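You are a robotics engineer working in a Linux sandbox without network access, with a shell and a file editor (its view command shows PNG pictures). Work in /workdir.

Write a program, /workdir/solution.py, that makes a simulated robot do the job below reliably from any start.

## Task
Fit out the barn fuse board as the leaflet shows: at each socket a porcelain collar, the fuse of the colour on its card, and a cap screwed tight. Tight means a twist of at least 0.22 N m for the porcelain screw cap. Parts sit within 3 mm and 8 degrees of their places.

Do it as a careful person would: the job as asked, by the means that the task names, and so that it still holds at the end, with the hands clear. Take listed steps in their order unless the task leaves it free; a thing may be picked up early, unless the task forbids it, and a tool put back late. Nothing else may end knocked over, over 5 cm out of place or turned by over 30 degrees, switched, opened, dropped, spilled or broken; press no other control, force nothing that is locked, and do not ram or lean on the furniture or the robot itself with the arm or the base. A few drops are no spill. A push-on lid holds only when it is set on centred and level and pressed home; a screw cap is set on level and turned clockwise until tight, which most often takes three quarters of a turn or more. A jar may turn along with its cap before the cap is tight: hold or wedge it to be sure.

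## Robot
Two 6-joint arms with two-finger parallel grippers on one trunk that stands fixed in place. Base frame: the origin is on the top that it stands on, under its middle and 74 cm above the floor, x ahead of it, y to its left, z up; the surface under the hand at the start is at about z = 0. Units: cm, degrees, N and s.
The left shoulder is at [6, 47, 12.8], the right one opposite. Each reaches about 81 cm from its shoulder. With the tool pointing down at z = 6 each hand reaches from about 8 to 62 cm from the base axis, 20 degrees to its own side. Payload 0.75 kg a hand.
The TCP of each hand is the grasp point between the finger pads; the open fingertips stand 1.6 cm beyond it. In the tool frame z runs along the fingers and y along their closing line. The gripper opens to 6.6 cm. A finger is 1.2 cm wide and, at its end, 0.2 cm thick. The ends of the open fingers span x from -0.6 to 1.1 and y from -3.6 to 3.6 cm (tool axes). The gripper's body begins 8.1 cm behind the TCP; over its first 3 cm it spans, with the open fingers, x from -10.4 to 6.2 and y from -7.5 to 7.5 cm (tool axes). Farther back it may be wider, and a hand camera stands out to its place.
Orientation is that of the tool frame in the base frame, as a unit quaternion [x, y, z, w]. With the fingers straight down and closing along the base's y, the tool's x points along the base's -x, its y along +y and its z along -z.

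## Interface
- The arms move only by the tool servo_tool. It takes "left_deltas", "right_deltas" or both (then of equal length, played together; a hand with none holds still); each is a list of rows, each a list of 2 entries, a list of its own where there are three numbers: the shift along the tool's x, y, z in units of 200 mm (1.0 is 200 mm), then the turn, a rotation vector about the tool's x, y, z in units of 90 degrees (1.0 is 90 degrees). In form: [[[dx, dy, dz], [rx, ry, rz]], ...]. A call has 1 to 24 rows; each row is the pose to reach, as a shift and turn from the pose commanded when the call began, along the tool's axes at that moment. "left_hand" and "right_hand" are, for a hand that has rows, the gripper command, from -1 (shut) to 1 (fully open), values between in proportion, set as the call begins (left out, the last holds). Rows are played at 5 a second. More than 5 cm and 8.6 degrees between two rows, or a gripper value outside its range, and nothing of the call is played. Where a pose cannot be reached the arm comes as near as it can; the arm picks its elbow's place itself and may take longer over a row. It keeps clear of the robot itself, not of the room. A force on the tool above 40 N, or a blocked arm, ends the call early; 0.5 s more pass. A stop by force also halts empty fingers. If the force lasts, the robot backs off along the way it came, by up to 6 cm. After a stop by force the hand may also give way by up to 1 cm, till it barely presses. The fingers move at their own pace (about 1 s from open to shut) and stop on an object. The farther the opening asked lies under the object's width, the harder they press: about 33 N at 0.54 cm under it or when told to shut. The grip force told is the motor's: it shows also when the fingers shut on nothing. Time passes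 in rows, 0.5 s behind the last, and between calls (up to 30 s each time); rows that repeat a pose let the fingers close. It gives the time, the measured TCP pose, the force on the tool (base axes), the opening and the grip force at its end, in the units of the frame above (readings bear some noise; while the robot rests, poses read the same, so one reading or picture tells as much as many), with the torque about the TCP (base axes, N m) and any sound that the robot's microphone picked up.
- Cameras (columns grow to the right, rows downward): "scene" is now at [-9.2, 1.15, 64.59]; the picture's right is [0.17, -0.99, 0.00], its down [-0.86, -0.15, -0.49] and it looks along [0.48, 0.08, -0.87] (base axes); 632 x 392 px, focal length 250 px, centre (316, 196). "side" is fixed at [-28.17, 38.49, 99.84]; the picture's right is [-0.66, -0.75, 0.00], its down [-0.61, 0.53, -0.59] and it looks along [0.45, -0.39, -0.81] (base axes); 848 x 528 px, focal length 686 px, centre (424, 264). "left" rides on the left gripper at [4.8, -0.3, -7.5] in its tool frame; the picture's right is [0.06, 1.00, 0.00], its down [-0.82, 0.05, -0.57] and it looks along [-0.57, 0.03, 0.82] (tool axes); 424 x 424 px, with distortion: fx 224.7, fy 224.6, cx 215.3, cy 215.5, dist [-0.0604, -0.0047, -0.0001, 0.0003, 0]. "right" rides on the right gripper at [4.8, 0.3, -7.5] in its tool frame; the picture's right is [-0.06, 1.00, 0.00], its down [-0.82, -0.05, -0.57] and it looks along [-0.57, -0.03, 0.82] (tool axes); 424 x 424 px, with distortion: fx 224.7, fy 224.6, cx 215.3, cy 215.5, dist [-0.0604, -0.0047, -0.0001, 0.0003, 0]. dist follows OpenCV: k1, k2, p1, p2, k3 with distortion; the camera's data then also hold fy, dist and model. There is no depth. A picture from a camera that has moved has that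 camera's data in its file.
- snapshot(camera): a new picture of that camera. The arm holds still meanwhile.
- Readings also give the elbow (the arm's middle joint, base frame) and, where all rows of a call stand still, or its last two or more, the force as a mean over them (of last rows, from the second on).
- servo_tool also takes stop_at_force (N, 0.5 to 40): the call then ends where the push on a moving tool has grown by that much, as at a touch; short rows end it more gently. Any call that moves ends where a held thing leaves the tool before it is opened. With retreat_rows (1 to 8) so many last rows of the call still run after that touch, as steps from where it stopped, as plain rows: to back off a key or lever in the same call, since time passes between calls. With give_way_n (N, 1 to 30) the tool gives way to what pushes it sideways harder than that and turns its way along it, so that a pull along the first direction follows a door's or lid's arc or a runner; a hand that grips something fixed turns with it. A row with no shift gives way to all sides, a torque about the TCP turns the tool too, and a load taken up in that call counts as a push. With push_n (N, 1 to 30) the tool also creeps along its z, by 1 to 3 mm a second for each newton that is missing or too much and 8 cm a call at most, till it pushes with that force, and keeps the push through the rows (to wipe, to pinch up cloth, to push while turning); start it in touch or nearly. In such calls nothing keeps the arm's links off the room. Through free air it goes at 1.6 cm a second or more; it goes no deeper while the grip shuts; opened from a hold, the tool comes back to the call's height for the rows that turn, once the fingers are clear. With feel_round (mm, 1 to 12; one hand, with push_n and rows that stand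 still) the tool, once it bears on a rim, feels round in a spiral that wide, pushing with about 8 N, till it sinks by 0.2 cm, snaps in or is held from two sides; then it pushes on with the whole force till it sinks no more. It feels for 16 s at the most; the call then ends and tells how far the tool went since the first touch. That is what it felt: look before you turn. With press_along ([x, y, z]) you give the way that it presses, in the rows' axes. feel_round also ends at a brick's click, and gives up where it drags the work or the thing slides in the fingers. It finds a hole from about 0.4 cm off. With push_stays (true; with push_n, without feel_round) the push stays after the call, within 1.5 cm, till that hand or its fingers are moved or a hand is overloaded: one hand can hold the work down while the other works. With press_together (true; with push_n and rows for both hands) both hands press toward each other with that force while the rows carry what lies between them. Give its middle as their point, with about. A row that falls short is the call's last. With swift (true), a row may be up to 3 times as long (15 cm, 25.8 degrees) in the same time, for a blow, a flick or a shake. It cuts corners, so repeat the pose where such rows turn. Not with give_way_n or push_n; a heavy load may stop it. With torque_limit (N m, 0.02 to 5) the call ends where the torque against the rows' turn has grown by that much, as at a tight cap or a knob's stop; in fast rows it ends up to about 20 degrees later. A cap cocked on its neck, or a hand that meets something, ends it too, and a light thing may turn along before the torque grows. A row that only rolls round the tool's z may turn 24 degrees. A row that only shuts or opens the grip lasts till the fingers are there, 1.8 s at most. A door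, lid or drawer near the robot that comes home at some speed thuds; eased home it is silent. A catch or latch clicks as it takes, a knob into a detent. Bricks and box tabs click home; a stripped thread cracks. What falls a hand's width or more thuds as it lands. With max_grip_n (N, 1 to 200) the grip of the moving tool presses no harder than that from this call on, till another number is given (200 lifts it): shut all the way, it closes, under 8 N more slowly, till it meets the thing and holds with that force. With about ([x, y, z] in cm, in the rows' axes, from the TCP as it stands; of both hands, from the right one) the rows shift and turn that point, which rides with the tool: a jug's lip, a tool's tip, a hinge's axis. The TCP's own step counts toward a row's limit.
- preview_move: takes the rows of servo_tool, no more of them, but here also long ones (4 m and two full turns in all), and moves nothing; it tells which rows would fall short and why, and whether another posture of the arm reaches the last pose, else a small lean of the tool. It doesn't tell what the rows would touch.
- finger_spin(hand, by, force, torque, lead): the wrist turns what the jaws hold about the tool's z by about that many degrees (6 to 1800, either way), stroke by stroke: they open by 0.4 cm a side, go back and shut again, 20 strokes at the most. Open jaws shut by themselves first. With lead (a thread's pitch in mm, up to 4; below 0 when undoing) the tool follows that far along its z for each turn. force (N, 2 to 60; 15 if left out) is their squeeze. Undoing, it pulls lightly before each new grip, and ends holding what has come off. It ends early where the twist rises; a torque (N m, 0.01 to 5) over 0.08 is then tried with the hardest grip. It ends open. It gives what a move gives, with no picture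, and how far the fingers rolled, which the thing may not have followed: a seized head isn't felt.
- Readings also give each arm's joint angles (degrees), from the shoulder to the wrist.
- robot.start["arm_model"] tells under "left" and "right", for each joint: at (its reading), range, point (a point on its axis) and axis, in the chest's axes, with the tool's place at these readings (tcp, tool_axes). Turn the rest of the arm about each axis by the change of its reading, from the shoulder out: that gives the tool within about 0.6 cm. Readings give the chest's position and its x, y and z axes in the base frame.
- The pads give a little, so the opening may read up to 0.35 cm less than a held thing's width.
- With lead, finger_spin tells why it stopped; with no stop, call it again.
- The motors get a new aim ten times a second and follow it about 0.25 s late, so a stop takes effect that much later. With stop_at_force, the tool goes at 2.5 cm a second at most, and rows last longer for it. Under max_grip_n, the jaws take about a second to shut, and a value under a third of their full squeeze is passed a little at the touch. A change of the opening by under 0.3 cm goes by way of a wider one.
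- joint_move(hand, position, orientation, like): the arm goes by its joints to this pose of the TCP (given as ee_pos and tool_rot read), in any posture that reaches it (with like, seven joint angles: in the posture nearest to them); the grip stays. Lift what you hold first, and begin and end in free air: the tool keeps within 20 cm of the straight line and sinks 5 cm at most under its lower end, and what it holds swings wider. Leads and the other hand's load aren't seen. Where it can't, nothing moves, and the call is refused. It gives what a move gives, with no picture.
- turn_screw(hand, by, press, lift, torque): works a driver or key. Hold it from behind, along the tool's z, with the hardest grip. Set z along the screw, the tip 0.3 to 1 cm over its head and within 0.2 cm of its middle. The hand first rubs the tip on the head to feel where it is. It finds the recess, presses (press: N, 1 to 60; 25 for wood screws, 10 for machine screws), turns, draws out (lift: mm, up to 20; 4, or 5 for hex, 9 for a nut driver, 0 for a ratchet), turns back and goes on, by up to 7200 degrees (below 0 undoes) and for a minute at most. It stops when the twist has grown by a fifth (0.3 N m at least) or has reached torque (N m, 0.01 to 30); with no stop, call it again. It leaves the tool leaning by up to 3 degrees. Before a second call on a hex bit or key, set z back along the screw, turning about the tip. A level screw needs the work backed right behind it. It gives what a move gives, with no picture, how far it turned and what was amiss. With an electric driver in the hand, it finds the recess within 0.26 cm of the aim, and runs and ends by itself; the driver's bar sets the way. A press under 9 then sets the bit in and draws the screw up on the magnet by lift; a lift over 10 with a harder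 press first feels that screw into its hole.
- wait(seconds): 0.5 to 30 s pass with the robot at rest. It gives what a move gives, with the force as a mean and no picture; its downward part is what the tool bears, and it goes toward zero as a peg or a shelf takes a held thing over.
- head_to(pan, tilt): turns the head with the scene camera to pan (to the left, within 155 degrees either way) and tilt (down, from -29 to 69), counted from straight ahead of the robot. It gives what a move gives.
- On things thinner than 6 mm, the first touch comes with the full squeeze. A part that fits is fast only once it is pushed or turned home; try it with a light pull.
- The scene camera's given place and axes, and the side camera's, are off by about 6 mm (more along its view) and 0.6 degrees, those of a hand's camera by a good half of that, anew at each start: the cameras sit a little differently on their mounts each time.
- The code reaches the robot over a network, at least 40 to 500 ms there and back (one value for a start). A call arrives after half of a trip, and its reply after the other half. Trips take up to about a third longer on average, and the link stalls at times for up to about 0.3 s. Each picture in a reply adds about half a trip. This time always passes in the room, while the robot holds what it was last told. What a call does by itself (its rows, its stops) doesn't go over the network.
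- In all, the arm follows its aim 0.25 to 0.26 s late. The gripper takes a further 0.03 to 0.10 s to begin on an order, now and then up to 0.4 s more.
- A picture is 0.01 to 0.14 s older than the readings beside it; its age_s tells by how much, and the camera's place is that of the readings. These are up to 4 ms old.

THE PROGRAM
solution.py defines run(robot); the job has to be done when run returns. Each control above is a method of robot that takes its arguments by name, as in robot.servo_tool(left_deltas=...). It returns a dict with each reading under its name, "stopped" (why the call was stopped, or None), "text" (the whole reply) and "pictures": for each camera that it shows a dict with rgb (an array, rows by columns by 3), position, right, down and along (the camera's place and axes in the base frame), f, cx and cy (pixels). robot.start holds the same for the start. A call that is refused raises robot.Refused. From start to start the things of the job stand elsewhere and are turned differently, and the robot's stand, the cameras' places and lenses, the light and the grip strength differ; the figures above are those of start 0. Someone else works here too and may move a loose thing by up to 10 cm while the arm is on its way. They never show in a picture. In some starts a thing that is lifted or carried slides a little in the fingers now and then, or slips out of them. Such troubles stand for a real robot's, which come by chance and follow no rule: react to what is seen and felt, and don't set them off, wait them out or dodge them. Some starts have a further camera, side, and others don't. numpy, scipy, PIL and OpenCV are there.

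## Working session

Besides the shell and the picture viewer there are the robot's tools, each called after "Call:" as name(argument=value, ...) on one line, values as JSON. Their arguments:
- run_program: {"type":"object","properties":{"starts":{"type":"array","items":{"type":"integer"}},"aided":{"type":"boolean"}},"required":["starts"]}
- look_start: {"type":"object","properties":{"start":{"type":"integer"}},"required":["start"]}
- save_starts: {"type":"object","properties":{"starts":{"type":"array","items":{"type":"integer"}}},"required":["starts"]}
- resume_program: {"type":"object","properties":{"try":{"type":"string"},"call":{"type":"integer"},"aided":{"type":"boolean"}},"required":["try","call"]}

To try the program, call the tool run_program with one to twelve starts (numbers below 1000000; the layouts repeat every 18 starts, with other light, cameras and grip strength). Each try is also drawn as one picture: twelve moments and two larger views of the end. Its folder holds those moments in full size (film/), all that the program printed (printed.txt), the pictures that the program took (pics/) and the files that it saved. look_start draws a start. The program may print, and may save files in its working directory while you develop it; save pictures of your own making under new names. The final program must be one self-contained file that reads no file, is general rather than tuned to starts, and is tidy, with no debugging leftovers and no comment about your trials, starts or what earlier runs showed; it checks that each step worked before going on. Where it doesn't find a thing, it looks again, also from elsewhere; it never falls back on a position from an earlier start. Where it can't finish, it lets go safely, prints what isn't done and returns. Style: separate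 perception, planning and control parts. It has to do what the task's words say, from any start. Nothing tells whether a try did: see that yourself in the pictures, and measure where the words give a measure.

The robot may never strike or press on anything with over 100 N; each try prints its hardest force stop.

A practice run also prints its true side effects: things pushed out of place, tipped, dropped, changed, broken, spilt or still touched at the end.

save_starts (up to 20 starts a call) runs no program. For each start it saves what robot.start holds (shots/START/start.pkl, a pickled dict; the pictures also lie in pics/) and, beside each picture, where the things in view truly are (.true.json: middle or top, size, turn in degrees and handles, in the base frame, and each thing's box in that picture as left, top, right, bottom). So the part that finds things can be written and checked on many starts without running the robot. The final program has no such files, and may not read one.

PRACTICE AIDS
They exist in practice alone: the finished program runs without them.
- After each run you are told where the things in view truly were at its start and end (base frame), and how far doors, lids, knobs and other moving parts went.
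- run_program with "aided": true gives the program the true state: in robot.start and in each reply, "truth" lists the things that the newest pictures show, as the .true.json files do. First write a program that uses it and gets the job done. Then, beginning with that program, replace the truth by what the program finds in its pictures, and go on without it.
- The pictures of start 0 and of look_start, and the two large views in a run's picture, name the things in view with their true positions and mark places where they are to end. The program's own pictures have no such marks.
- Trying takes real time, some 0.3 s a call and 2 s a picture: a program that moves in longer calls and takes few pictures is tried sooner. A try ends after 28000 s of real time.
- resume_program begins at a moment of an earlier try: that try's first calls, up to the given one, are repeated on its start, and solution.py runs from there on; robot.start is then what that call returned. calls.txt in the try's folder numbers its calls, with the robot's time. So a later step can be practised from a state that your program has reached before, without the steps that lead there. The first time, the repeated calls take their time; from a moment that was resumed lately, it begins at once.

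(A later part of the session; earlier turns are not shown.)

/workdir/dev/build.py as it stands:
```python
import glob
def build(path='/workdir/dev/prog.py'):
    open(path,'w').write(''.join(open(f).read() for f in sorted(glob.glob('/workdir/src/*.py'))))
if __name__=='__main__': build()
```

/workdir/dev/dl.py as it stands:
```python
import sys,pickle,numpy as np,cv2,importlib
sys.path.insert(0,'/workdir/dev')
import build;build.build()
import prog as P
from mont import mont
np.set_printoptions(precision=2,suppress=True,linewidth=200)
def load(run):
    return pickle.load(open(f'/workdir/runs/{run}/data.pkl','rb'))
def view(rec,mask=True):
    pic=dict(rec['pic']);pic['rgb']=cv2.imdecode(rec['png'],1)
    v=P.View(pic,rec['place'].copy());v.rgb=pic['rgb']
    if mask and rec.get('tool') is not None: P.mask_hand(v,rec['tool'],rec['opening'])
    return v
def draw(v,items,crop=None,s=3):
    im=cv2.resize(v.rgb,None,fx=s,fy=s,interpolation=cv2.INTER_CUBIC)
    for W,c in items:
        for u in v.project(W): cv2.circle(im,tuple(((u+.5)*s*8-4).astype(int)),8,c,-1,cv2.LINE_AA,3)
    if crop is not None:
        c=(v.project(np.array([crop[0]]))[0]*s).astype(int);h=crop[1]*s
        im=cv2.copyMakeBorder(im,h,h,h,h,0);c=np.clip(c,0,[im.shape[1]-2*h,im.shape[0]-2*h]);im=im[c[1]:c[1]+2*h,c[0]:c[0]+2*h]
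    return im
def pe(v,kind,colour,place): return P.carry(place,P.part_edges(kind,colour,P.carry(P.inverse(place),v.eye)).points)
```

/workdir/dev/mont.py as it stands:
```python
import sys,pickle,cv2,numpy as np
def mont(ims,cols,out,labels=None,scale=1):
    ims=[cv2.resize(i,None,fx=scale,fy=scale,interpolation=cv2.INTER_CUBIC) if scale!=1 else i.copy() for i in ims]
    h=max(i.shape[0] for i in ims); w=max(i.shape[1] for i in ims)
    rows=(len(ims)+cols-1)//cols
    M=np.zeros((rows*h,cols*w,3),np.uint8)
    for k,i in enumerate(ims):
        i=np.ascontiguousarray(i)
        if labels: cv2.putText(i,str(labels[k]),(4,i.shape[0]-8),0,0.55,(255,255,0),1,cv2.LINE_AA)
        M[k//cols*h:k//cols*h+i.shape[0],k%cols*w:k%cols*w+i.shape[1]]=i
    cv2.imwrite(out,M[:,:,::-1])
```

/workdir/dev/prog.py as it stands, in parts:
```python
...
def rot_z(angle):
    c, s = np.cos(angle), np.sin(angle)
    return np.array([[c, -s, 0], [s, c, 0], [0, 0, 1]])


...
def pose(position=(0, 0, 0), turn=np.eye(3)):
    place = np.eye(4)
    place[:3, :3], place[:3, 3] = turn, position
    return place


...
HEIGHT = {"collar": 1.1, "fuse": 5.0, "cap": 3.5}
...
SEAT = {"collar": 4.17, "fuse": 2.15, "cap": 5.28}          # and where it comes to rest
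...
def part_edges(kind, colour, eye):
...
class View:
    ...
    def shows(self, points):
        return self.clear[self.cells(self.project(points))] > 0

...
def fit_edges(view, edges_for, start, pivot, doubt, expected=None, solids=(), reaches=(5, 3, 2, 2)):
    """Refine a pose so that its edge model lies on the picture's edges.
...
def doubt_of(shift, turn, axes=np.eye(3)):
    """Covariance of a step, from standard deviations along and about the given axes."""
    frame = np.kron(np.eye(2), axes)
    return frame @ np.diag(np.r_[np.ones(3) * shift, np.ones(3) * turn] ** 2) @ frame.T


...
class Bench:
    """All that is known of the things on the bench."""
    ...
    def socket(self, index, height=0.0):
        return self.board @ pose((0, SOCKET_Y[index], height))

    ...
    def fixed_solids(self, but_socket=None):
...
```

View /workdir/v/seat.png

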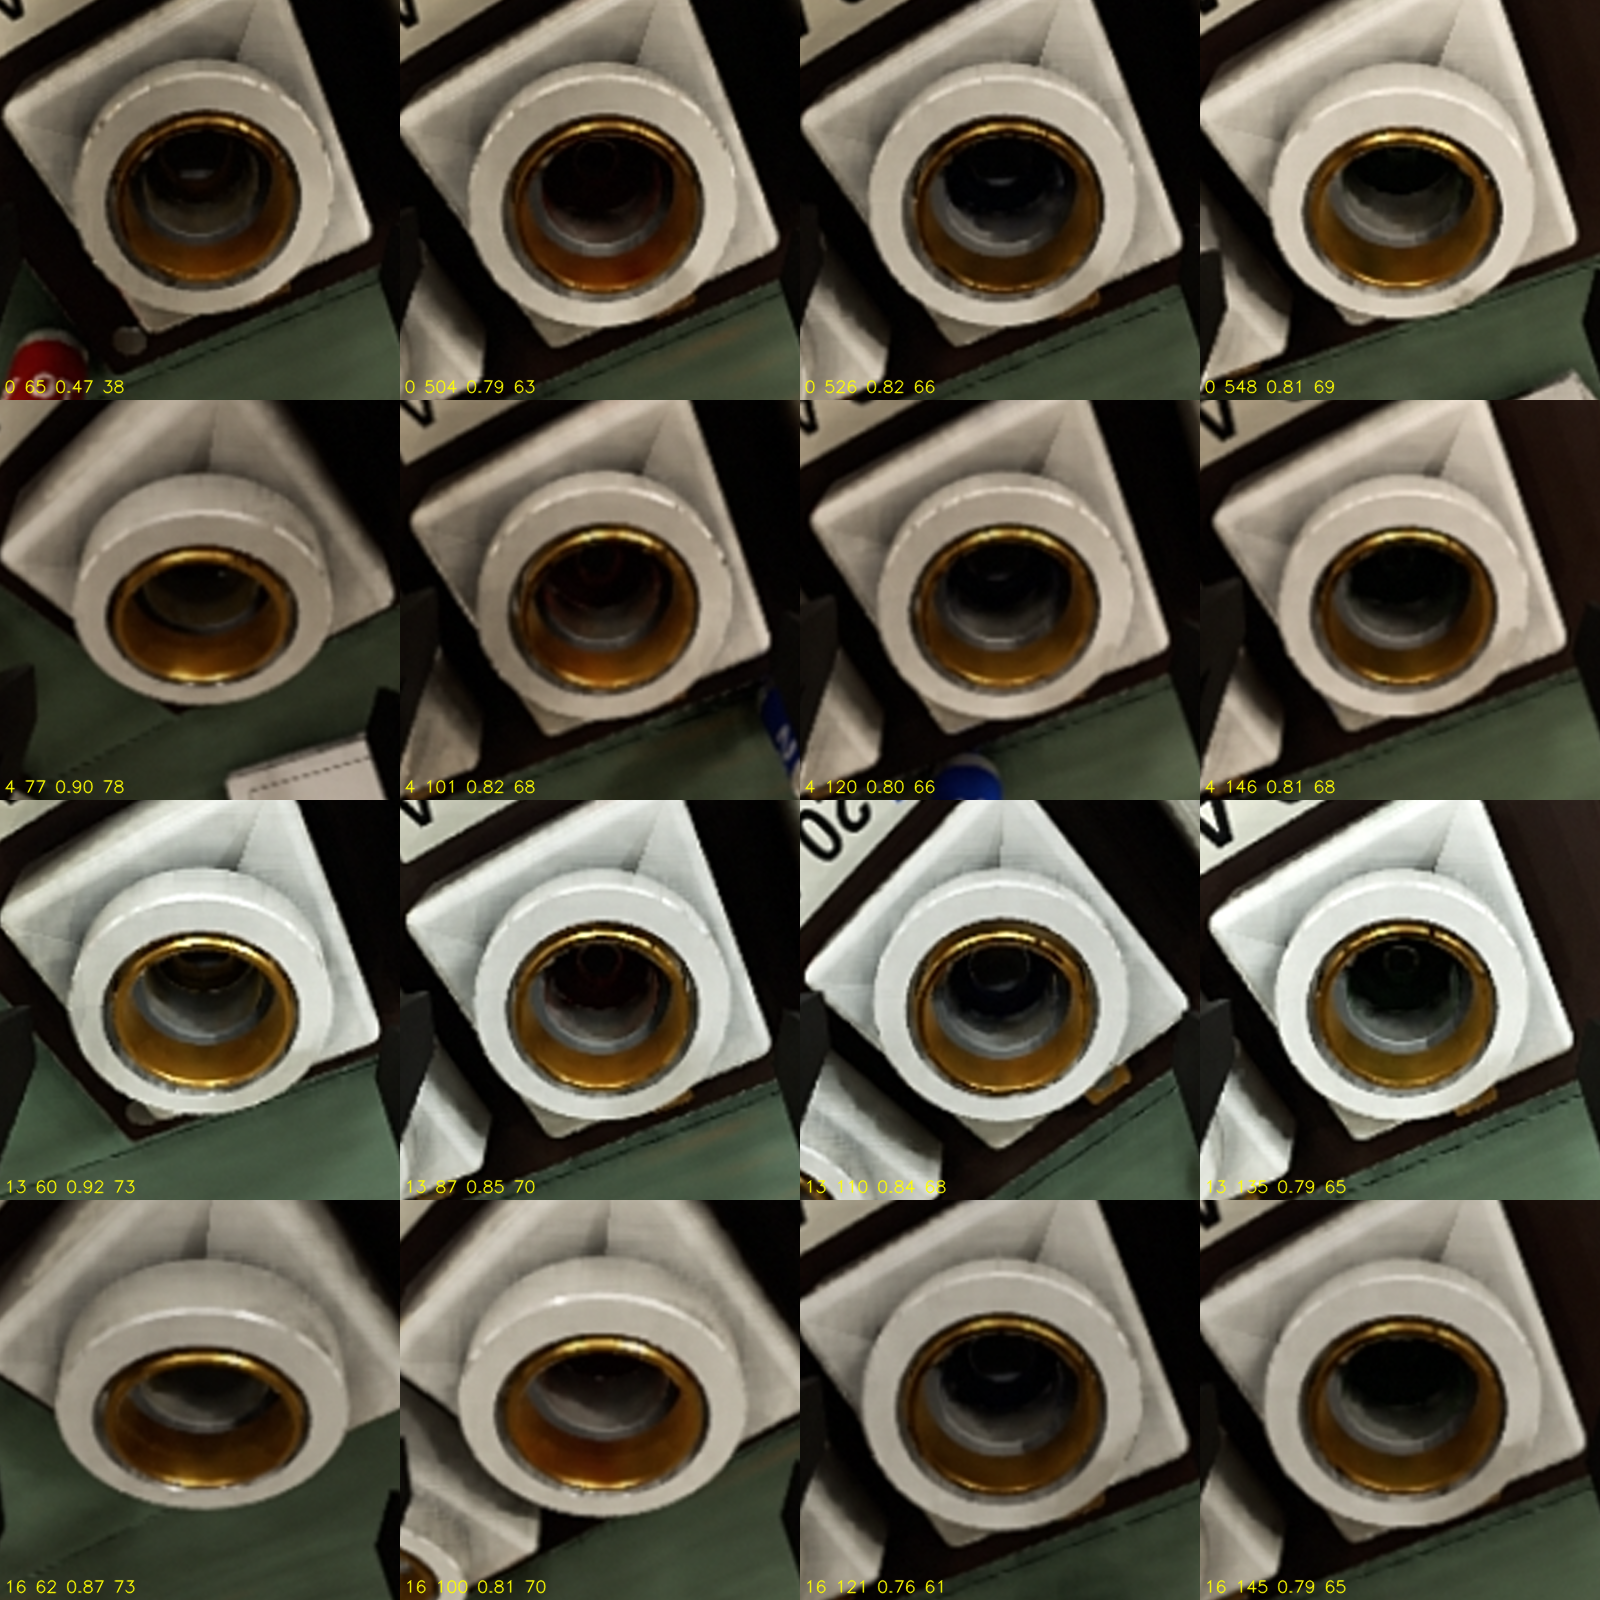

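```bash
cd /workdir; cat > dev/t_seat2.py <<'E'
from dl import *
DEG=P.DEG
def bench_of(D):
    st=D['state'];board=P.pose((st[0],st[1],0),P.rot_z(st[2]));return P.Bench(board,D['colours'],None,None)
for run in ('012_start0','012_start4','012_start13','012_start16'):
    D=load(run);B=bench_of(D)
    for r in D['data']:
        if r['caller'] not in('see_fitted','calibrate'): continue
        v=view(r)
        if r['caller']=='see_fitted':
            s=int(np.argmin([np.linalg.norm(B.socket(i)[:2,3]-r['tool'][:2,3]) for i in range(4)]));socks=[s]
        else: socks=[i for i in range(4) if v.shows(B.socket(i,5)[None,:3,3])[0]][:1]
        for s in socks:
            out=[]
            for kind in P.KINDS:
                col=B.colours[s] if kind=='fuse' else None
                for dz in ((0,.55,1.1) if kind!='cap' else (-1.08,-.5,0)):
                    pl=B.socket(s,P.SEAT[kind]+dz)
                    f=P.fit_edges(v,lambda e:P.part_edges(kind,col,e),pl,pl[:3,3]+[0,0,P.HEIGHT[kind]*.8],P.doubt_of(.12,1*DEG),solids=B.fixed_solids(),reaches=(4,3,2,2))
                    out.append(f'{f.support:.2f}/{f.count:2d}/{f.place[2,3]-P.SEAT[kind]:+.1f}')
                out.append('|')
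            print(run[9:],r['n'],r['caller'][:5],s,*out)
E
cd dev && python t_seat2.py | cut -c1-170 | awk 'NR%1==0' | head -150
```

```text
0 6 calib 0 0.49/42/-0.2 0.35/31/+0.4 0.34/28/+1.1 | 0.16/ 7/-0.1 0.11/ 6/+0.5 0.12/ 7/+1.0 | 0.23/14/-1.1 0.17/10/-0.5 0.21/12/+0.2 |
0 8 calib 0 0.27/25/+0.2 0.34/31/+0.5 0.14/12/+1.1 | 0.24/12/+0.0 0.12/ 8/+0.7 0.15/ 9/+1.0 | 0.23/13/-0.9 0.19/ 9/-0.6 0.19/ 7/+0.1 |
0 10 calib 0 0.43/36/-0.1 0.31/27/+0.5 0.15/13/+1.1 | 0.17/ 8/-0.0 0.23/17/+0.6 0.19/14/+1.1 | 0.24/16/-1.1 0.21/14/-0.4 0.16/11/-0.0 |
0 12 calib 1 0.18/16/+0.1 0.36/33/+0.3 0.10/ 9/+1.1 | 0.12/ 6/+0.2 0.14/ 7/+0.4 0.09/ 7/+1.2 | 0.15/10/-0.9 0.17/10/-0.3 0.10/ 6/-0.2 |
0 14 calib 0 0.48/38/+0.0 0.32/24/+0.6 0.29/22/+1.0 | 0.19/ 8/+0.0 0.23/15/+0.7 0.29/18/+1.3 | 0.33/18/-1.2 0.25/13/-0.7 0.26/14/+0.1 |
0 16 calib 0 0.40/32/+0.3 0.35/28/+0.6 0.40/33/+0.8 | 0.20/ 8/-0.1 0.40/31/+0.7 0.44/34/+1.2 | 0.26/16/-0.9 0.35/22/-0.6 0.24/15/-0.1 |
0 18 calib 0 0.41/19/+0.1 0.30/14/+0.4 0.12/ 5/+1.1 | 0.12/ 2/+0.2 0.18/ 3/+0.5 0.38/ 8/+1.2 | 0.48/11/-1.2 0.19/ 3/-0.5 0.21/ 3/-0.0 |
0 23 calib 0 0.30/22/-0.1 0.20/11/+0.7 0.27/12/+1.1 | 0.17/ 8/-0.2 0.30/18/+0.6 0.23/12/+0.9 | 0.12/ 4/-1.2 0.20/ 5/-0.6 0.56/ 9/+0.1 |
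0 25 calib 1 0.35/26/+0.1 0.32/22/+0.5 0.18/14/+1.2 | 0.13/ 6/-0.2 0.02/ 1/+0.6 0.22/17/+1.4 | 0.17/10/-1.1 0.15/10/-0.4 0.16/12/+0.0 |
0 27 calib 2 0.46/34/-0.2 0.40/28/+0.5 0.24/16/+1.1 | 0.26/12/+0.0 0.18/ 9/+0.4 0.11/ 8/+1.1 | 0.24/12/-1.1 0.18/ 9/-0.5 0.13/ 6/+0.1 |
0 29 calib 0 0.44/40/+0.1 0.44/41/+0.3 0.19/18/+1.1 | 0.11/ 5/-0.2 0.07/ 4/+0.5 0.24/21/+1.5 | 0.19/14/-1.3 0.24/18/-0.3 0.23/17/-0.1 |
0 31 calib 1 0.43/23/-0.0 0.42/22/+0.3 0.07/ 3/+1.0 | 0.16/ 9/+0.2 0.16/ 7/+0.5 0.27/15/+1.2 | 0.43/13/-1.1 0.09/ 2/-0.5 0.12/ 2/-0.1 |
0 33 calib 0 0.40/38/+0.1 0.40/38/+0.3 0.21/20/+1.2 | 0.21/11/+0.1 0.18/ 9/+0.2 0.25/21/+1.4 | 0.14/10/-1.1 0.16/12/-0.5 0.22/16/-0.0 |
0 35 calib 1 0.28/19/-0.0 0.29/23/+0.3 0.18/14/+1.1 | 0.10/ 5/-0.1 0.07/ 4/+0.5 0.15/10/+1.2 | 0.20/12/-1.0 0.21/14/-0.5 0.07/ 4/+0.1 |
0 65 see_f 3 0.79/62/-0.1 0.57/47/+0.4 0.44/36/+0.9 | 0.11/ 5/-0.0 0.10/ 5/+0.4 0.04/ 3/+1.1 | 0.29/19/-1.2 0.20/13/-0.5 0.26/17/-0.0 |
0 504 see_f 2 0.84/69/+0.0 0.62/51/+0.5 0.36/29/+1.0 | 0.18/ 8/+0.1 0.16/ 8/+0.5 0.15/12/+1.2 | 0.42/27/-1.4 0.26/17/-0.4 0.28/18/+0.1 |
0 526 see_f 1 0.80/66/+0.0 0.57/47/+0.5 0.41/34/+1.1 | 0.16/ 7/-0.0 0.14/ 7/+0.6 0.18/13/+1.0 | 0.33/21/-1.2 0.18/12/-0.3 0.15/10/+0.2 |
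0 548 see_f 0 0.81/69/+0.0 0.55/47/+0.6 0.31/26/+1.2 | 0.23/11/+0.0 0.21/12/+0.6 0.22/14/+1.2 | 0.28/19/-1.2 0.22/15/-0.4 0.16/11/+0.2 |
0 600 see_f 2 0.70/52/+0.1 0.85/57/+0.7 0.69/50/+0.7 | 0.77/33/+0.0 0.65/34/+0.2 0.39/29/+1.0 | 0.45/25/-1.2 0.25/13/-0.6 0.13/ 7/-0.1 |
0 623 see_f 0 0.73/55/+0.1 0.74/54/+0.8 0.70/51/+0.8 | 0.71/34/+0.1 0.60/35/+0.3 0.39/29/+1.0 | 0.29/17/-1.2 0.34/18/-0.5 0.28/15/-0.2 |
0 646 see_f 1 0.61/43/+0.3 0.79/58/+0.7 0.59/45/+0.8 | 0.86/36/+0.1 0.71/41/+0.2 0.24/18/+1.1 | 0.34/18/-1.0 0.40/21/-0.4 0.18/ 9/-0.1 |
0 701 see_f 0 0.57/49/+0.1 0.36/31/+0.5 0.27/23/+1.1 | 0.10/ 5/+0.1 0.06/ 3/+0.5 0.17/12/+1.1 | 0.31/21/-1.2 0.99/66/-0.1 0.96/64/-0.1 |
0 704 see_f 0 0.50/40/-0.1 0.41/34/+0.4 0.26/21/+1.2 | 0.19/ 8/+0.0 0.16/ 8/+0.5 0.23/18/+1.2 | 0.56/36/-0.4 0.90/57/-0.0 0.95/60/+0.0 |
0 714 see_f 0 0.36/30/+0.2 0.31/26/+0.4 0.20/16/+1.1 | 0.16/ 7/+0.1 0.15/ 8/+0.5 0.14/10/+1.2 | 0.32/21/-0.9 0.89/58/-0.4 0.22/14/-0.3 |
0 736 see_f 0 0.52/41/-0.1 0.38/31/+0.5 0.26/22/+1.2 | 0.21/ 9/-0.0 0.14/11/+0.6 0.22/17/+1.1 | 0.94/59/-0.5 0.94/59/-0.4 0.94/59/-0.3 |
0 768 see_f 0 0.56/44/-0.1 0.40/32/+0.5 0.24/20/+1.2 | 0.21/ 9/-0.0 0.14/11/+0.6 0.18/14/+1.1 | 0.92/58/-0.5 0.90/57/-0.4 0.92/58/-0.3 |
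0 790 see_f 0 0.50/40/-0.0 0.35/28/+0.6 0.24/20/+1.1 | 0.23/10/-0.0 0.18/14/+0.6 0.18/14/+1.1 | 0.92/58/-0.5 0.92/58/-0.4 0.90/57/-0.3 |
0 812 see_f 0 0.54/42/-0.1 0.38/31/+0.5 0.26/22/+1.0 | 0.19/ 8/-0.0 0.16/12/+0.6 0.21/16/+1.1 | 0.90/57/-0.5 0.92/58/-0.4 0.90/57/-0.3 |
0 855 see_f 1 0.53/45/+0.1 0.44/37/+0.7 0.40/34/+1.0 | 0.00/ 0/-0.0 0.00/ 0/+0.5 0.24/20/+1.3 | 0.23/15/-0.7 0.94/62/-0.2 0.97/64/-0.1 |
0 860 see_f 1 0.59/47/+0.2 0.53/41/+0.5 0.49/38/+1.0 | 0.00/ 0/+0.0 0.02/ 1/+0.5 0.19/14/+1.3 | 0.33/21/-0.8 0.98/62/-0.1 0.98/62/-0.0 |
0 872 see_f 1 0.57/47/+0.1 0.40/32/+0.7 0.47/36/+1.3 | 0.00/ 0/+0.0 0.05/ 3/+0.5 0.20/16/+1.3 | 0.31/20/-0.8 0.89/58/-0.2 0.92/60/-0.2 |
0 881 see_f 1 0.60/49/+0.1 0.48/39/+0.6 0.40/33/+1.2 | 0.00/ 0/-0.0 0.05/ 3/+0.5 0.22/18/+1.2 | 0.35/23/-1.0 0.91/59/-0.4 0.92/60/-0.4 |
0 888 see_f 1 0.57/46/+0.1 0.32/25/+0.6 0.44/35/+1.1 | 0.00/ 0/+0.0 0.04/ 2/+0.5 0.20/14/+1.3 | 0.38/25/-1.1 0.91/59/-0.5 0.91/59/-0.5 |
0 896 see_f 1 0.56/46/+0.1 0.45/36/+0.4 0.29/24/+1.1 | 0.00/ 0/+0.0 0.15/11/+0.7 0.18/12/+1.2 | 0.92/60/-0.7 0.89/58/-0.6 0.30/19/-0.1 |
0 907 see_f 1 0.62/51/+0.1 0.35/28/+0.7 0.27/21/+1.2 | 0.00/ 0/+0.0 0.20/15/+0.7 0.16/11/+1.1 | 0.89/58/-0.8 0.91/59/-0.8 0.17/11/+0.2 |
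0 916 see_f 1 0.59/48/+0.1 0.33/27/+0.6 0.32/25/+1.2 | 0.00/ 0/+0.0 0.17/12/+0.6 0.19/12/+1.1 | 0.91/59/-1.0 0.92/60/-0.9 0.32/21/+0.1 |
0 924 see_f 1 0.62/51/+0.1 0.43/35/+0.4 0.31/25/+1.1 | 0.07/ 3/+0.0 0.14/10/+0.6 0.27/17/+1.1 | 0.92/60/-1.1 0.46/30/-0.9 0.19/12/+0.0 |
0 939 see_f 1 0.41/33/+0.1 0.25/20/+0.5 0.33/27/+1.3 | 0.23/10/+0.1 0.21/16/+0.6 0.29/22/+1.1 | 0.98/62/-1.2 0.94/59/-1.1 0.38/24/-0.0 |
0 964 see_f 2 0.56/45/+0.3 0.59/47/+0.5 0.46/37/+0.9 | 0.00/ 0/-0.0 0.10/ 7/+0.6 0.21/17/+1.3 | 0.91/58/-0.2 0.98/62/-0.1 0.98/62/-0.0 |
0 969 see_f 2 0.51/41/+0.1 0.41/34/+0.6 0.24/20/+1.1 | 0.16/ 7/-0.0 0.11/ 9/+0.6 0.15/12/+1.1 | 0.92/58/-0.2 0.95/60/-0.1 0.95/60/-0.1 |
0 981 see_f 2 0.34/28/+0.3 0.25/20/+0.6 0.15/12/+1.0 | 0.16/ 7/+0.0 0.12/ 6/+0.5 0.12/ 9/+1.2 | 0.83/54/-0.5 0.85/55/-0.5 0.25/17/-0.2 |
0 1014 see_f 2 0.47/38/+0.1 0.37/31/+0.7 0.25/21/+1.2 | 0.19/ 8/-0.0 0.13/10/+0.6 0.21/16/+1.1 | 0.92/58/-0.5 0.90/57/-0.4 0.32/20/-0.1 |
0 1026 see_f 2 0.27/22/+0.1 0.27/22/+0.7 0.21/17/+1.1 | 0.13/ 6/-0.0 0.12/ 9/+0.6 0.13/10/+1.1 | 0.83/54/-0.8 0.29/19/-0.3 0.34/22/+0.1 |
0 1059 see_f 2 0.47/38/-0.0 0.25/21/+0.7 0.25/21/+1.3 | 0.13/ 7/+0.1 0.16/12/+0.6 0.21/15/+1.1 | 0.95/60/-0.8 0.95/60/-0.7 0.28/18/-0.0 |
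0 1092 see_f 2 0.52/42/+0.0 0.29/24/+0.8 0.27/23/+1.3 | 0.12/ 7/+0.1 0.15/11/+0.6 0.18/13/+1.1 | 0.98/62/-0.8 0.98/62/-0.7 0.33/22/+0.2 |
0 1104 see_f 2 0.27/21/-0.0 0.15/12/+0.7 0.13/10/+1.3 | 0.17/ 8/+0.1 0.12/ 8/+0.6 0.05/ 4/+1.1 | 0.88/57/-1.1 0.22/14/-0.5 0.27/18/-0.0 |
0 1137 see_f 2 0.54/45/+0.0 0.32/27/+0.6 0.33/28/+1.2 | 0.18/ 8/+0.1 0.17/11/+0.6 0.09/ 7/+1.1 | 0.95/60/-1.0 0.29/19/-0.3 0.47/31/+0.2 |
4 8 calib 0 0.28/23/+0.1 0.41/33/+0.6 0.42/34/+0.9 | 0.18/ 9/+0.1 0.20/10/+0.5 0.31/26/+1.2 | 0.39/22/-1.3 0.25/14/-0.4 0.30/16/-0.1 |
4 10 calib 0 0.29/24/-0.0 0.24/22/+0.4 0.15/14/+1.0 | 0.17/ 8/-0.2 0.14/ 8/+0.6 0.21/16/+1.2 | 0.23/14/-1.2 0.14/ 7/-0.2 0.22/10/+0.1 |
4 12 calib 0 0.31/27/+0.1 0.33/29/+0.5 0.22/19/+1.0 | 0.20/ 9/-0.1 0.22/14/+0.6 0.27/19/+1.1 | 0.22/15/-1.1 0.12/ 8/-0.5 0.20/14/+0.1 |
4 14 calib 1 0.28/21/-0.1 0.12/11/+0.5 0.11/10/+1.2 | 0.08/ 4/-0.2 0.10/ 6/+0.6 0.03/ 2/+1.0 | 0.22/13/-0.8 0.25/14/-0.5 0.07/ 3/+0.0 |
4 16 calib 0 0.34/25/-0.2 0.31/24/+0.6 0.33/25/+1.1 | 0.14/ 6/+0.1 0.26/15/+0.6 0.22/13/+1.1 | 0.30/17/-1.1 0.15/ 8/-0.5 0.21/11/+0.1 |
4 18 calib 0 0.36/28/-0.1 0.33/28/+0.7 0.30/25/+1.0 | 0.16/ 7/-0.0 0.14/ 7/+0.5 0.05/ 4/+1.1 | 0.41/27/-1.1 0.09/ 6/-0.6 0.09/ 6/+0.0 |
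4 20 calib 0 0.39/18/+0.0 0.32/14/+0.4 0.10/ 4/+1.1 | 0.11/ 2/+0.1 0.15/ 3/+0.5 0.48/13/+1.2 | 0.55/12/-1.2 0.06/ 1/-0.5 0.29/ 4/+0.0 |
4 25 calib 0 0.46/34/-0.0 0.27/20/+0.6 0.27/19/+1.0 | 0.26/12/-0.1 0.15/ 8/+0.5 0.05/ 3/+1.0 | 0.15/ 9/-1.1 0.08/ 4/-0.4 0.14/ 6/-0.0 |
4 27 calib 1 0.28/20/+0.1 0.28/22/+0.5 0.21/17/+1.3 | 0.09/ 4/-0.1 0.02/ 1/+0.6 0.25/21/+1.3 | 0.23/17/-1.2 0.25/18/-0.2 0.21/15/-0.0 |
4 29 calib 2 0.43/31/-0.1 0.36/25/+0.5 0.44/31/+0.9 | 0.09/ 4/-0.0 0.02/ 1/+0.4 0.03/ 2/+1.0 | 0.31/16/-1.2 0.12/ 6/-0.4 0.16/ 7/+0.1 |
4 31 calib 0 0.35/31/+0.1 0.24/23/+0.5 0.33/31/+1.3 | 0.25/13/+0.2 0.25/14/+0.4 0.21/13/+1.0 | 0.25/18/-1.3 0.17/13/-0.2 0.13/10/-0.0 |
4 33 calib 1 0.46/27/+0.0 0.47/27/+0.4 0.34/17/+0.9 | 0.07/ 3/-0.0 0.27/20/+0.7 0.24/16/+1.2 | 0.46/16/-0.9 0.51/18/-0.6 0.23/ 5/-0.0 |
4 35 calib 0 0.35/33/+0.1 0.36/34/+0.3 0.19/18/+1.0 | 0.23/11/+0.1 0.18/10/+0.6 0.35/28/+1.4 | 0.45/33/-1.3 0.22/16/-0.5 0.25/18/+0.2 |
4 37 calib 1 0.27/21/+0.1 0.26/19/+0.3 0.11/ 8/+1.1 | 0.25/12/-0.1 0.11/ 7/+0.6 0.20/16/+1.3 | 0.31/18/-1.2 0.13/ 8/-0.6 0.12/ 9/-0.1 |
4 77 see_f 3 0.90/74/-0.0 0.51/45/+0.4 0.30/27/+1.0 | 0.02/ 1/-0.0 0.10/ 6/+0.4 0.08/ 6/+1.1 | 0.23/16/-1.3 0.03/ 2/-0.4 0.06/ 4/+0.0 |
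4 101 see_f 2 0.84/65/-0.0 0.50/42/+0.5 0.41/34/+0.8 | 0.16/ 7/+0.1 0.17/ 9/+0.4 0.11/ 7/+1.2 | 0.25/16/-1.2 0.25/16/-0.6 0.09/ 6/+0.1 |
4 120 see_f 1 0.80/66/-0.0 0.67/56/+0.6 0.45/37/+0.8 | 0.05/ 2/-0.1 0.10/ 5/+0.5 0.18/12/+1.3 | 0.25/16/-1.2 0.22/14/-0.6 0.06/ 4/+0.0 |
4 146 see_f 0 0.82/69/-0.0 0.71/58/+0.6 0.41/34/+0.8 | 0.09/ 4/+0.1 0.18/ 9/+0.5 0.18/12/+1.2 | 0.29/19/-1.3 0.25/16/-0.4 0.11/ 7/+0.0 |
4 290 see_f 2 0.75/53/+0.1 0.78/52/+0.7 0.63/45/+0.7 | 0.84/36/+0.0 0.69/37/+0.2 0.27/21/+1.2 | 0.49/26/-1.1 0.40/20/-0.7 0.30/14/+0.1 |
13 6 calib 0 0.38/30/+0.0 0.38/28/+0.6 0.38/27/+1.0 | 0.21/10/+0.1 0.21/12/+0.5 0.23/14/+1.0 | 0.33/18/-1.2 0.21/11/-0.5 0.23/11/-0.1 |
13 8 calib 0 0.36/32/+0.0 0.30/28/+0.3 0.13/11/+1.1 | 0.21/10/-0.1 0.17/10/+0.6 0.12/ 7/+0.9 | 0.18/11/-1.2 0.12/ 6/-0.3 0.13/ 6/-0.1 |
13 10 calib 0 0.44/38/-0.1 0.43/37/+0.3 0.30/26/+1.2 | 0.27/13/+0.0 0.26/20/+0.6 0.27/19/+1.1 | 0.21/14/-1.2 0.21/14/-0.6 0.17/12/+0.1 |
13 12 calib 1 0.39/33/-0.1 0.30/27/+0.4 0.15/14/+1.2 | 0.14/ 7/+0.0 0.08/ 4/+0.5 0.21/17/+1.1 | 0.23/15/-1.2 0.11/ 7/-0.6 0.19/ 9/+0.2 |
13 14 calib 0 0.46/32/-0.2 0.42/32/+0.2 0.37/25/+1.1 | 0.21/ 9/+0.1 0.42/32/+0.6 0.47/36/+1.2 | 0.44/23/-1.2 0.31/16/-0.7 0.25/13/+0.0 |
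13 16 calib 0 0.35/28/+0.2 0.44/35/+0.7 0.45/37/+0.9 | 0.26/11/-0.0 0.32/22/+0.7 0.30/20/+1.2 | 0.32/20/-1.1 0.41/26/-0.5 0.23/14/+0.1 |
13 18 calib 0 0.28/15/+0.1 0.26/14/+0.3 0.13/ 6/+1.1 | 0.16/ 3/+0.1 0.04/ 1/+0.5 0.30/10/+1.2 | 0.54/14/-1.2 0.17/ 3/-0.4 0.12/ 2/+0.0 |
13 23 calib 0 0.41/29/-0.3 0.29/15/+0.6 0.33/15/+1.1 | 0.18/ 8/+0.0 0.30/16/+0.7 0.26/13/+1.0 | 0.23/ 7/-1.1 0.32/ 6/-0.5 0.57/ 8/+0.2 |
13 25 calib 1 0.42/33/+0.1 0.25/17/+0.4 0.30/24/+1.0 | 0.10/ 5/-0.0 0.05/ 3/+0.6 0.23/19/+1.4 | 0.21/15/-1.2 0.14/10/-0.4 0.23/17/+0.3 |
13 27 calib 2 0.42/29/+0.3 0.45/31/+0.5 0.28/18/+1.1 | 0.22/10/+0.1 0.28/18/+0.5 0.23/17/+1.1 | 0.37/18/-1.5 0.27/13/-0.7 0.14/ 6/+0.1 |
13 29 calib 0 0.31/24/+0.1 0.30/28/+0.4 0.32/30/+1.0 | 0.22/10/-0.2 0.15/ 9/+0.5 0.11/ 7/+1.1 | 0.27/20/-1.3 0.16/12/-0.3 0.24/18/-0.0 |
13 31 calib 1 0.45/23/+0.1 0.42/21/+0.4 0.20/ 8/+1.2 | 0.06/ 2/-0.0 0.22/11/+0.7 0.37/19/+1.1 | 0.52/15/-1.1 0.46/13/-0.6 0.22/ 4/+0.0 |
13 33 calib 0 0.38/36/+0.1 0.35/33/+0.3 0.21/20/+1.2 | 0.26/12/-0.1 0.30/17/+0.6 0.25/16/+1.2 | 0.38/28/-1.2 0.15/11/-0.5 0.18/13/+0.1 |
13 35 calib 1 0.37/24/-0.0 0.33/26/+0.3 0.28/22/+1.2 | 0.18/ 9/-0.1 0.07/ 4/+0.6 0.22/17/+1.2 | 0.21/15/-1.1 0.21/15/-0.5 0.14/10/-0.1 |
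13 60 see_f 3 0.85/70/-0.1 0.56/48/+0.4 0.39/33/+1.2 | 0.16/ 7/-0.1 0.05/ 3/+0.6 0.19/14/+1.1 | 0.31/21/-1.2 0.19/13/-0.6 0.10/ 7/-0.0 |
13 87 see_f 2 0.86/69/-0.0 0.55/46/+0.5 0.40/33/+1.0 | 0.24/11/+0.1 0.27/14/+0.5 0.22/16/+1.2 | 0.31/20/-1.2 0.29/19/-0.5 0.25/16/+0.0 |
13 110 see_f 1 0.85/70/+0.0 0.51/43/+0.5 0.35/29/+1.1 | 0.07/ 3/+0.0 0.24/15/+0.6 0.26/17/+1.1 | 0.37/24/-1.2 0.34/22/-0.6 0.31/20/-0.0 |
13 135 see_f 0 0.76/62/+0.0 0.73/60/+0.6 0.45/37/+1.2 | 0.19/ 9/+0.1 0.24/13/+0.7 0.23/14/+1.1 | 0.38/25/-1.4 0.25/16/-0.4 0.25/16/-0.0 |
13 164 see_f 3 0.77/65/+0.0 0.54/45/+0.7 0.41/34/+0.9 | 0.89/40/+0.0 0.84/42/+0.2 0.21/15/+1.1 | 0.43/27/-1.3 0.36/21/-0.6 0.30/17/-0.2 |
13 186 see_f 2 0.74/51/+0.1 0.76/51/+0.7 0.75/50/+0.8 | 0.81/35/+0.1 0.73/44/+0.3 0.48/32/+0.9 | 0.37/19/-1.2 0.40/19/-0.7 0.29/14/-0.2 |
13 212 see_f 0 0.76/65/+0.1 0.53/46/+0.6 0.38/33/+0.9 | 0.79/38/+0.1 0.82/41/+0.2 0.37/28/+1.3 | 0.33/21/-1.2 0.18/11/-0.4 0.17/10/-0.2 |
13 233 see_f 1 0.75/54/+0.6 0.77/55/+0.7 0.64/47/+0.8 | 0.90/38/+0.1 0.80/39/+0.3 0.30/22/+1.1 | 0.38/21/-1.0 0.37/19/-0.4 0.30/15/+0.2 |
13 262 see_f 0 0.60/52/+0.1 0.28/24/+0.6 0.32/28/+1.1 | 0.00/ 0/-0.1 0.04/ 2/+0.6 0.25/18/+1.3 | 0.42/28/-1.1 1.00/69/-0.1 0.99/68/-0.1 |
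13 265 see_f 0 0.50/40/+0.0 0.53/42/+0.5 0.36/29/+1.2 | 0.21/ 9/+0.0 0.23/15/+0.6 0.22/17/+1.2 | 0.40/25/-1.0 0.94/59/-0.1 0.94/59/-0.0 |
13 277 see_f 0 0.54/44/+0.1 0.36/29/+0.7 0.26/20/+1.1 | 0.20/ 9/+0.1 0.21/14/+0.6 0.20/16/+1.3 | 0.35/23/-0.9 0.91/59/-0.4 0.88/57/-0.4 |
13 285 see_f 0 0.55/44/+0.0 0.49/39/+0.4 0.30/24/+1.2 | 0.23/10/+0.0 0.19/10/+0.5 0.21/16/+1.3 | 0.90/57/-0.4 0.87/55/-0.4 0.87/55/-0.3 |
13 297 see_f 0 0.51/42/+0.1 0.38/30/+0.5 0.18/14/+1.1 | 0.16/ 7/+0.1 0.13/ 8/+0.6 0.21/15/+1.3 | 0.95/62/-0.8 0.92/60/-0.8 0.34/22/-0.4 |
13 305 see_f 0 0.55/44/-0.0 0.50/40/+0.5 0.19/15/+1.3 | 0.21/ 9/-0.0 0.26/20/+0.7 0.17/13/+1.2 | 0.89/56/-0.7 0.92/58/-0.6 0.89/56/-0.5 |
13 317 see_f 0 0.46/36/+0.2 0.46/36/+0.5 0.24/19/+1.1 | 0.18/ 8/-0.0 0.19/15/+0.7 0.26/18/+1.2 | 0.91/59/-1.1 0.91/59/-1.0 0.25/15/-0.0 |
13 325 see_f 0 0.46/37/-0.1 0.40/32/+0.5 0.23/19/+1.5 | 0.21/ 9/-0.0 0.34/26/+0.6 0.31/24/+1.1 | 0.87/55/-1.0 0.89/56/-0.9 0.56/35/-0.5 |
13 333 see_f 0 0.50/40/-0.1 0.47/38/+0.4 0.29/24/+1.5 | 0.19/ 8/-0.0 0.26/20/+0.6 0.25/19/+1.1 | 0.89/56/-1.0 0.87/55/-0.9 0.46/29/-0.4 |
13 361 see_f 1 0.58/49/+0.2 0.61/52/+0.4 0.35/30/+0.9 | 0.04/ 2/+0.0 0.16/10/+0.6 0.18/14/+1.1 | 0.30/20/-1.0 0.95/63/-0.1 0.97/64/-0.1 |
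13 366 see_f 1 0.56/45/+0.1 0.54/43/+0.4 0.44/34/+1.1 | 0.00/ 0/+0.0 0.00/ 0/+0.6 0.16/12/+1.2 | 0.44/28/-0.7 0.92/58/-0.1 0.94/59/-0.0 |
13 377 see_f 1 0.52/43/+0.1 0.56/46/+0.2 0.42/33/+1.0 | 0.00/ 0/+0.0 0.02/ 1/+0.5 0.20/16/+1.3 | 0.35/23/-1.1 0.77/50/-0.5 0.40/26/-0.2 |
13 385 see_f 1 0.54/43/+0.1 0.60/48/+0.5 0.51/41/+0.9 | 0.00/ 0/-0.0 0.12/ 9/+0.6 0.21/16/+1.3 | 0.94/59/-0.4 0.95/60/-0.4 0.97/61/-0.3 |
13 395 see_f 1 0.54/44/+0.0 0.52/43/+0.3 0.26/20/+1.3 | 0.00/ 0/+0.0 0.00/ 0/+0.6 0.22/17/+1.2 | 0.88/57/-0.8 0.86/56/-0.8 0.37/24/+0.1 |
13 403 see_f 1 0.45/36/+0.1 0.47/38/+0.5 0.36/29/+0.9 | 0.19/ 8/+0.2 0.23/18/+0.7 0.26/20/+1.2 | 0.95/60/-0.7 0.95/60/-0.6 0.95/60/-0.5 |
13 415 see_f 1 0.46/38/-0.0 0.33/27/+0.5 0.29/24/+1.0 | 0.11/ 7/+0.2 0.20/16/+0.7 0.25/15/+1.2 | 0.86/56/-1.1 0.40/26/-0.7 0.31/20/-0.0 |
13 423 see_f 1 0.44/35/+0.0 0.42/34/+0.4 0.35/29/+1.4 | 0.19/ 8/+0.2 0.21/16/+0.6 0.23/17/+1.0 | 0.90/57/-1.0 0.92/58/-0.9 0.32/20/+0.2 |
13 450 see_f 1 0.54/45/+0.0 0.49/41/+0.5 0.32/27/+1.1 | 0.15/ 9/+0.2 0.19/14/+0.7 0.23/16/+1.2 | 0.95/61/-1.2 0.95/61/-1.1 0.39/26/-0.2 |
13 475 see_f 2 0.55/44/+0.1 0.56/45/+0.5 0.47/37/+0.9 | 0.00/ 0/+0.0 0.02/ 1/+0.5 0.19/15/+1.2 | 0.94/59/-0.1 0.98/62/-0.1 0.98/62/-0.0 |
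13 480 see_f 2 0.56/45/+0.1 0.55/44/+0.3 0.45/35/+1.0 | 0.23/10/-0.0 0.23/18/+0.6 0.21/16/+1.2 | 0.90/57/-0.2 0.94/59/-0.1 0.94/59/-0.1 |
13 491 see_f 2 0.60/49/+0.1 0.45/37/+0.6 0.33/26/+1.0 | 0.20/ 9/+0.1 0.19/12/+0.6 0.19/14/+1.3 | 0.77/50/-0.5 0.83/54/-0.5 0.40/26/-0.1 |
13 500 see_f 2 0.58/47/+0.0 0.53/42/+0.4 0.33/27/+1.2 | 0.19/ 8/+0.0 0.18/14/+0.7 0.27/21/+1.2 | 0.97/61/-0.5 0.98/62/-0.4 0.97/61/-0.3 |
13 509 see_f 2 0.57/46/+0.1 0.57/46/+0.4 0.35/28/+1.2 | 0.16/ 7/+0.0 0.22/17/+0.7 0.19/15/+1.2 | 0.90/57/-0.5 0.90/57/-0.4 0.90/57/-0.4 |
13 518 see_f 2 0.55/44/+0.1 0.50/40/+0.4 0.34/27/+1.1 | 0.21/ 9/-0.0 0.21/16/+0.7 0.19/14/+1.2 | 0.90/57/-0.5 0.90/57/-0.4 0.89/56/-0.4 |
13 527 see_f 2 0.50/40/+0.1 0.53/42/+0.5 0.39/31/+1.2 | 0.23/10/+0.0 0.23/18/+0.7 0.22/17/+1.2 | 0.90/57/-0.5 0.90/57/-0.4 0.89/56/-0.4 |
13 554 see_f 3 0.54/43/+0.1 0.46/36/+0.6 0.50/39/+1.1 | 0.00/ 0/+0.0 0.16/12/+0.6 0.23/17/+1.1 | 0.94/59/-0.1 0.94/59/-0.0 0.92/58/+0.0 |
13 557 see_f 3 0.59/47/+0.3 0.57/46/+0.4 0.42/33/+0.9 | 0.14/ 6/+0.0 0.12/ 6/+0.5 0.23/18/+1.3 | 0.35/22/-0.9 0.97/61/-0.0 0.97/61/+0.0 |
13 567 see_f 3 0.57/47/+0.1 0.59/48/+0.3 0.30/24/+1.1 | 0.02/ 1/+0.0 0.04/ 2/+0.5 0.22/17/+1.3 | 0.40/26/-1.0 0.83/54/-0.4 0.85/55/-0.4 |
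13 577 see_f 3 0.56/45/+0.2 0.58/45/+0.4 0.50/39/+0.8 | 0.07/ 3/-0.0 0.03/ 2/+0.5 0.18/14/+1.3 | 0.98/62/-0.4 1.00/63/-0.3 1.00/63/-0.3 |
13 587 see_f 3 0.55/44/+0.2 0.56/44/+0.4 0.46/36/+0.9 | 0.19/ 8/+0.0 0.09/ 5/+0.5 0.22/17/+1.3 | 1.00/63/-0.4 1.00/63/-0.3 0.98/62/-0.2 |
13 599 see_f 3 0.51/42/+0.1 0.54/43/+0.3 0.19/15/+1.1 | 0.09/ 4/+0.0 0.08/ 4/+0.5 0.28/22/+1.3 | 0.91/59/-0.8 0.89/58/-0.7 0.43/28/-0.2 |
13 609 see_f 3 0.50/40/+0.2 0.55/44/+0.5 0.49/39/+0.8 | 0.02/ 1/-0.0 0.29/22/+0.7 0.23/18/+1.3 | 1.00/63/-0.7 1.00/63/-0.6 1.00/63/-0.5 |
13 620 see_f 3 0.48/39/+0.1 0.49/40/+0.2 0.32/25/+1.0 | 0.02/ 1/+0.0 0.15/11/+0.8 0.24/17/+1.3 | 0.81/51/-1.0 0.49/30/-0.7 0.29/17/-0.1 |
13 630 see_f 3 0.46/37/+0.2 0.45/36/+0.4 0.28/22/+1.1 | 0.16/ 7/-0.0 0.22/17/+0.7 0.27/21/+1.1 | 0.98/62/-0.9 0.98/62/-0.9 0.87/55/-0.7 |
13 646 see_f 3 0.53/41/+0.2 0.21/17/+0.8 0.29/23/+1.1 | 0.19/ 8/+0.1 0.23/18/+0.6 0.32/24/+1.0 | 0.95/60/-1.1 0.90/56/-1.0 0.27/17/+0.2 |
16 8 calib 0 0.23/18/-0.1 0.25/18/+0.6 0.29/20/+1.3 | 0.12/ 5/-0.0 0.08/ 5/+0.6 0.07/ 5/+1.1 | 0.24/13/-1.1 0.20/11/-0.5 0.14/ 7/-0.0 |
16 10 calib 0 0.28/25/+0.0 0.33/30/+0.5 0.13/11/+1.0 | 0.09/ 4/-0.2 0.10/ 6/+0.6 0.11/ 6/+0.9 | 0.12/ 7/-1.1 0.12/ 5/-0.3 0.13/ 5/-0.1 |
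16 12 calib 0 0.39/34/-0.0 0.44/38/+0.6 0.31/27/+1.1 | 0.12/ 8/+0.2 0.13/ 8/+0.5 0.20/17/+1.3 | 0.13/ 9/-1.2 0.15/10/-0.3 0.17/12/+0.1 |
16 14 calib 1 0.14/12/+0.0 0.12/11/+0.6 0.12/11/+1.2 | 0.08/ 4/-0.0 0.07/ 5/+0.8 0.10/ 6/+1.0 | 0.08/ 5/-1.1 0.15/ 8/-0.5 0.13/ 5/+0.1 |
16 16 calib 0 0.33/26/+0.1 0.38/29/+0.9 0.47/35/+1.4 | 0.12/ 5/+0.0 0.18/10/+0.5 0.32/25/+1.2 | 0.12/ 7/-1.0 0.14/ 8/-0.5 0.09/ 5/-0.0 |
16 18 calib 0 0.26/21/+0.2 0.30/25/+0.5 0.27/22/+1.1 | 0.09/ 4/+0.1 0.20/12/+0.6 0.24/19/+1.1 | 0.22/14/-1.1 0.16/10/-0.6 0.11/ 7/+0.0 |
16 20 calib 0 0.49/27/-0.2 0.31/15/+0.5 0.30/13/+0.9 | 0.13/ 3/-0.0 0.00/ 0/+0.6 0.08/ 2/+1.0 | 0.21/ 4/-0.9 0.56/10/-0.6 0.14/ 2/+0.0 |
16 25 calib 0 0.34/28/+0.0 0.30/24/+0.6 0.38/28/+1.1 | 0.12/ 6/+0.1 0.15/ 8/+0.5 0.07/ 5/+1.1 | 0.46/26/-1.4 0.17/ 7/-0.4 0.17/ 6/+0.0 |
16 27 calib 1 0.32/28/+0.1 0.25/23/+0.3 0.19/18/+1.0 | 0.09/ 5/-0.0 0.06/ 3/+0.5 0.23/18/+1.4 | 0.22/16/-1.2 0.19/14/-0.2 0.25/18/+0.1 |
16 29 calib 2 0.36/20/-0.2 0.37/24/+0.6 0.16/10/+1.1 | 0.13/ 6/-0.1 0.06/ 3/+0.5 0.09/ 5/+1.0 | 0.22/11/-1.2 0.17/ 8/-0.5 0.23/ 9/-0.0 |
16 31 calib 0 0.39/33/+0.1 0.41/38/+0.3 0.26/24/+1.3 | 0.28/13/-0.1 0.10/ 6/+0.6 0.14/ 8/+1.1 | 0.23/17/-0.9 0.33/25/-0.3 0.39/29/-0.2 |
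16 33 calib 1 0.53/23/-0.0 0.50/21/+0.3 0.12/ 4/+1.0 | 0.11/ 4/+0.0 0.25/ 7/+0.5 0.44/14/+1.2 | 0.53/10/-1.1 0.15/ 2/-0.5 0.00/ 0/+0.0 |
16 35 calib 0 0.38/32/+0.1 0.41/39/+0.2 0.28/26/+1.2 | 0.22/11/+0.1 0.16/ 9/+0.4 0.26/22/+1.4 | 0.37/27/-1.2 0.15/11/-0.5 0.22/16/-0.0 |
16 37 calib 1 0.29/22/+0.1 0.33/28/+0.3 0.12/10/+1.1 | 0.12/ 6/-0.1 0.16/ 9/+0.6 0.06/ 4/+1.1 | 0.21/15/-1.2 0.07/ 5/-0.4 0.11/ 8/+0.2 |
16 62 see_f 3 0.84/70/-0.1 0.43/38/+0.4 0.24/21/+1.0 | 0.08/ 4/-0.0 0.07/ 4/+0.6 0.04/ 3/+1.1 | 0.20/14/-1.3 0.07/ 5/-0.4 0.03/ 2/+0.1 |
16 100 see_f 2 0.85/69/-0.0 0.50/43/+0.5 0.28/25/+1.1 | 0.06/ 3/-0.0 0.15/ 8/+0.5 0.14/ 9/+1.2 | 0.26/18/-1.2 0.08/ 6/-0.5 0.06/ 4/+0.1 |
16 121 see_f 1 0.74/61/-0.0 0.55/45/+0.5 0.39/31/+0.9 | 0.04/ 2/-0.0 0.06/ 3/+0.5 0.22/15/+1.3 | 0.25/16/-1.3 0.23/15/-0.4 0.16/10/+0.1 |
16 145 see_f 0 0.80/66/-0.0 0.54/45/+0.5 0.37/31/+1.0 | 0.12/ 6/+0.1 0.13/ 7/+0.6 0.18/11/+1.2 | 0.20/13/-1.0 0.15/10/-0.5 0.13/ 9/+0.1 |
16 172 see_f 3 0.72/54/+0.0 0.75/54/+0.7 0.73/57/+0.8 | 0.86/36/+0.0 0.72/39/+0.3 0.20/15/+1.1 | 0.37/21/-1.3 0.30/16/-0.4 0.12/ 6/-0.1 |
16 198 see_f 2 0.62/45/+0.4 0.80/57/+0.7 0.81/58/+0.8 | 0.81/34/+0.0 0.70/35/+0.2 0.22/17/+1.1 | 0.29/16/-1.0 0.34/18/-0.6 0.33/17/-0.0 |
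16 223 see_f 1 0.70/51/+0.0 0.80/57/+0.7 0.77/54/+0.7 | 0.79/33/+0.1 0.69/38/+0.2 0.27/20/+1.1 | 0.33/18/-0.9 0.33/17/-0.7 0.21/11/-0.1 |
16 243 see_f 0 0.73/62/+0.0 0.55/47/+0.5 0.40/33/+0.9 | 0.81/39/+0.1 0.81/39/+0.2 0.28/19/+1.3 | 0.31/20/-1.3 0.15/ 9/-0.5 0.10/ 6/-0.0 |
16 270 see_f 0 0.56/49/+0.0 0.30/26/+0.5 0.37/32/+1.0 | 0.02/ 1/+0.0 0.08/ 6/+0.7 0.08/ 5/+1.1 | 0.35/24/-0.9 0.94/65/-0.2 0.94/65/-0.1 |
16 275 see_f 0 0.50/40/+0.0 0.50/39/+0.5 0.35/28/+1.3 | 0.21/ 9/+0.0 0.17/10/+0.5 0.21/16/+1.1 | 0.33/21/-1.0 0.92/58/-0.1 0.89/56/-0.0 |
16 288 see_f 0 0.49/39/-0.0 0.41/34/+0.5 0.25/19/+1.1 | 0.02/ 1/+0.0 0.13/10/+0.6 0.17/13/+1.1 | 0.22/14/-0.9 0.85/55/-0.5 0.85/55/-0.4 |
16 297 see_f 0 0.49/39/-0.0 0.46/36/+0.4 0.33/26/+1.0 | 0.21/ 9/+0.0 0.15/ 9/+0.5 0.22/17/+1.3 | 0.92/58/-0.4 0.92/58/-0.4 0.90/57/-0.3 |
16 306 see_f 0 0.54/43/+0.1 0.50/40/+0.4 0.35/27/+1.1 | 0.19/ 8/+0.0 0.13/ 8/+0.5 0.22/17/+1.3 | 0.89/56/-0.4 0.89/56/-0.4 0.90/57/-0.3 |
```

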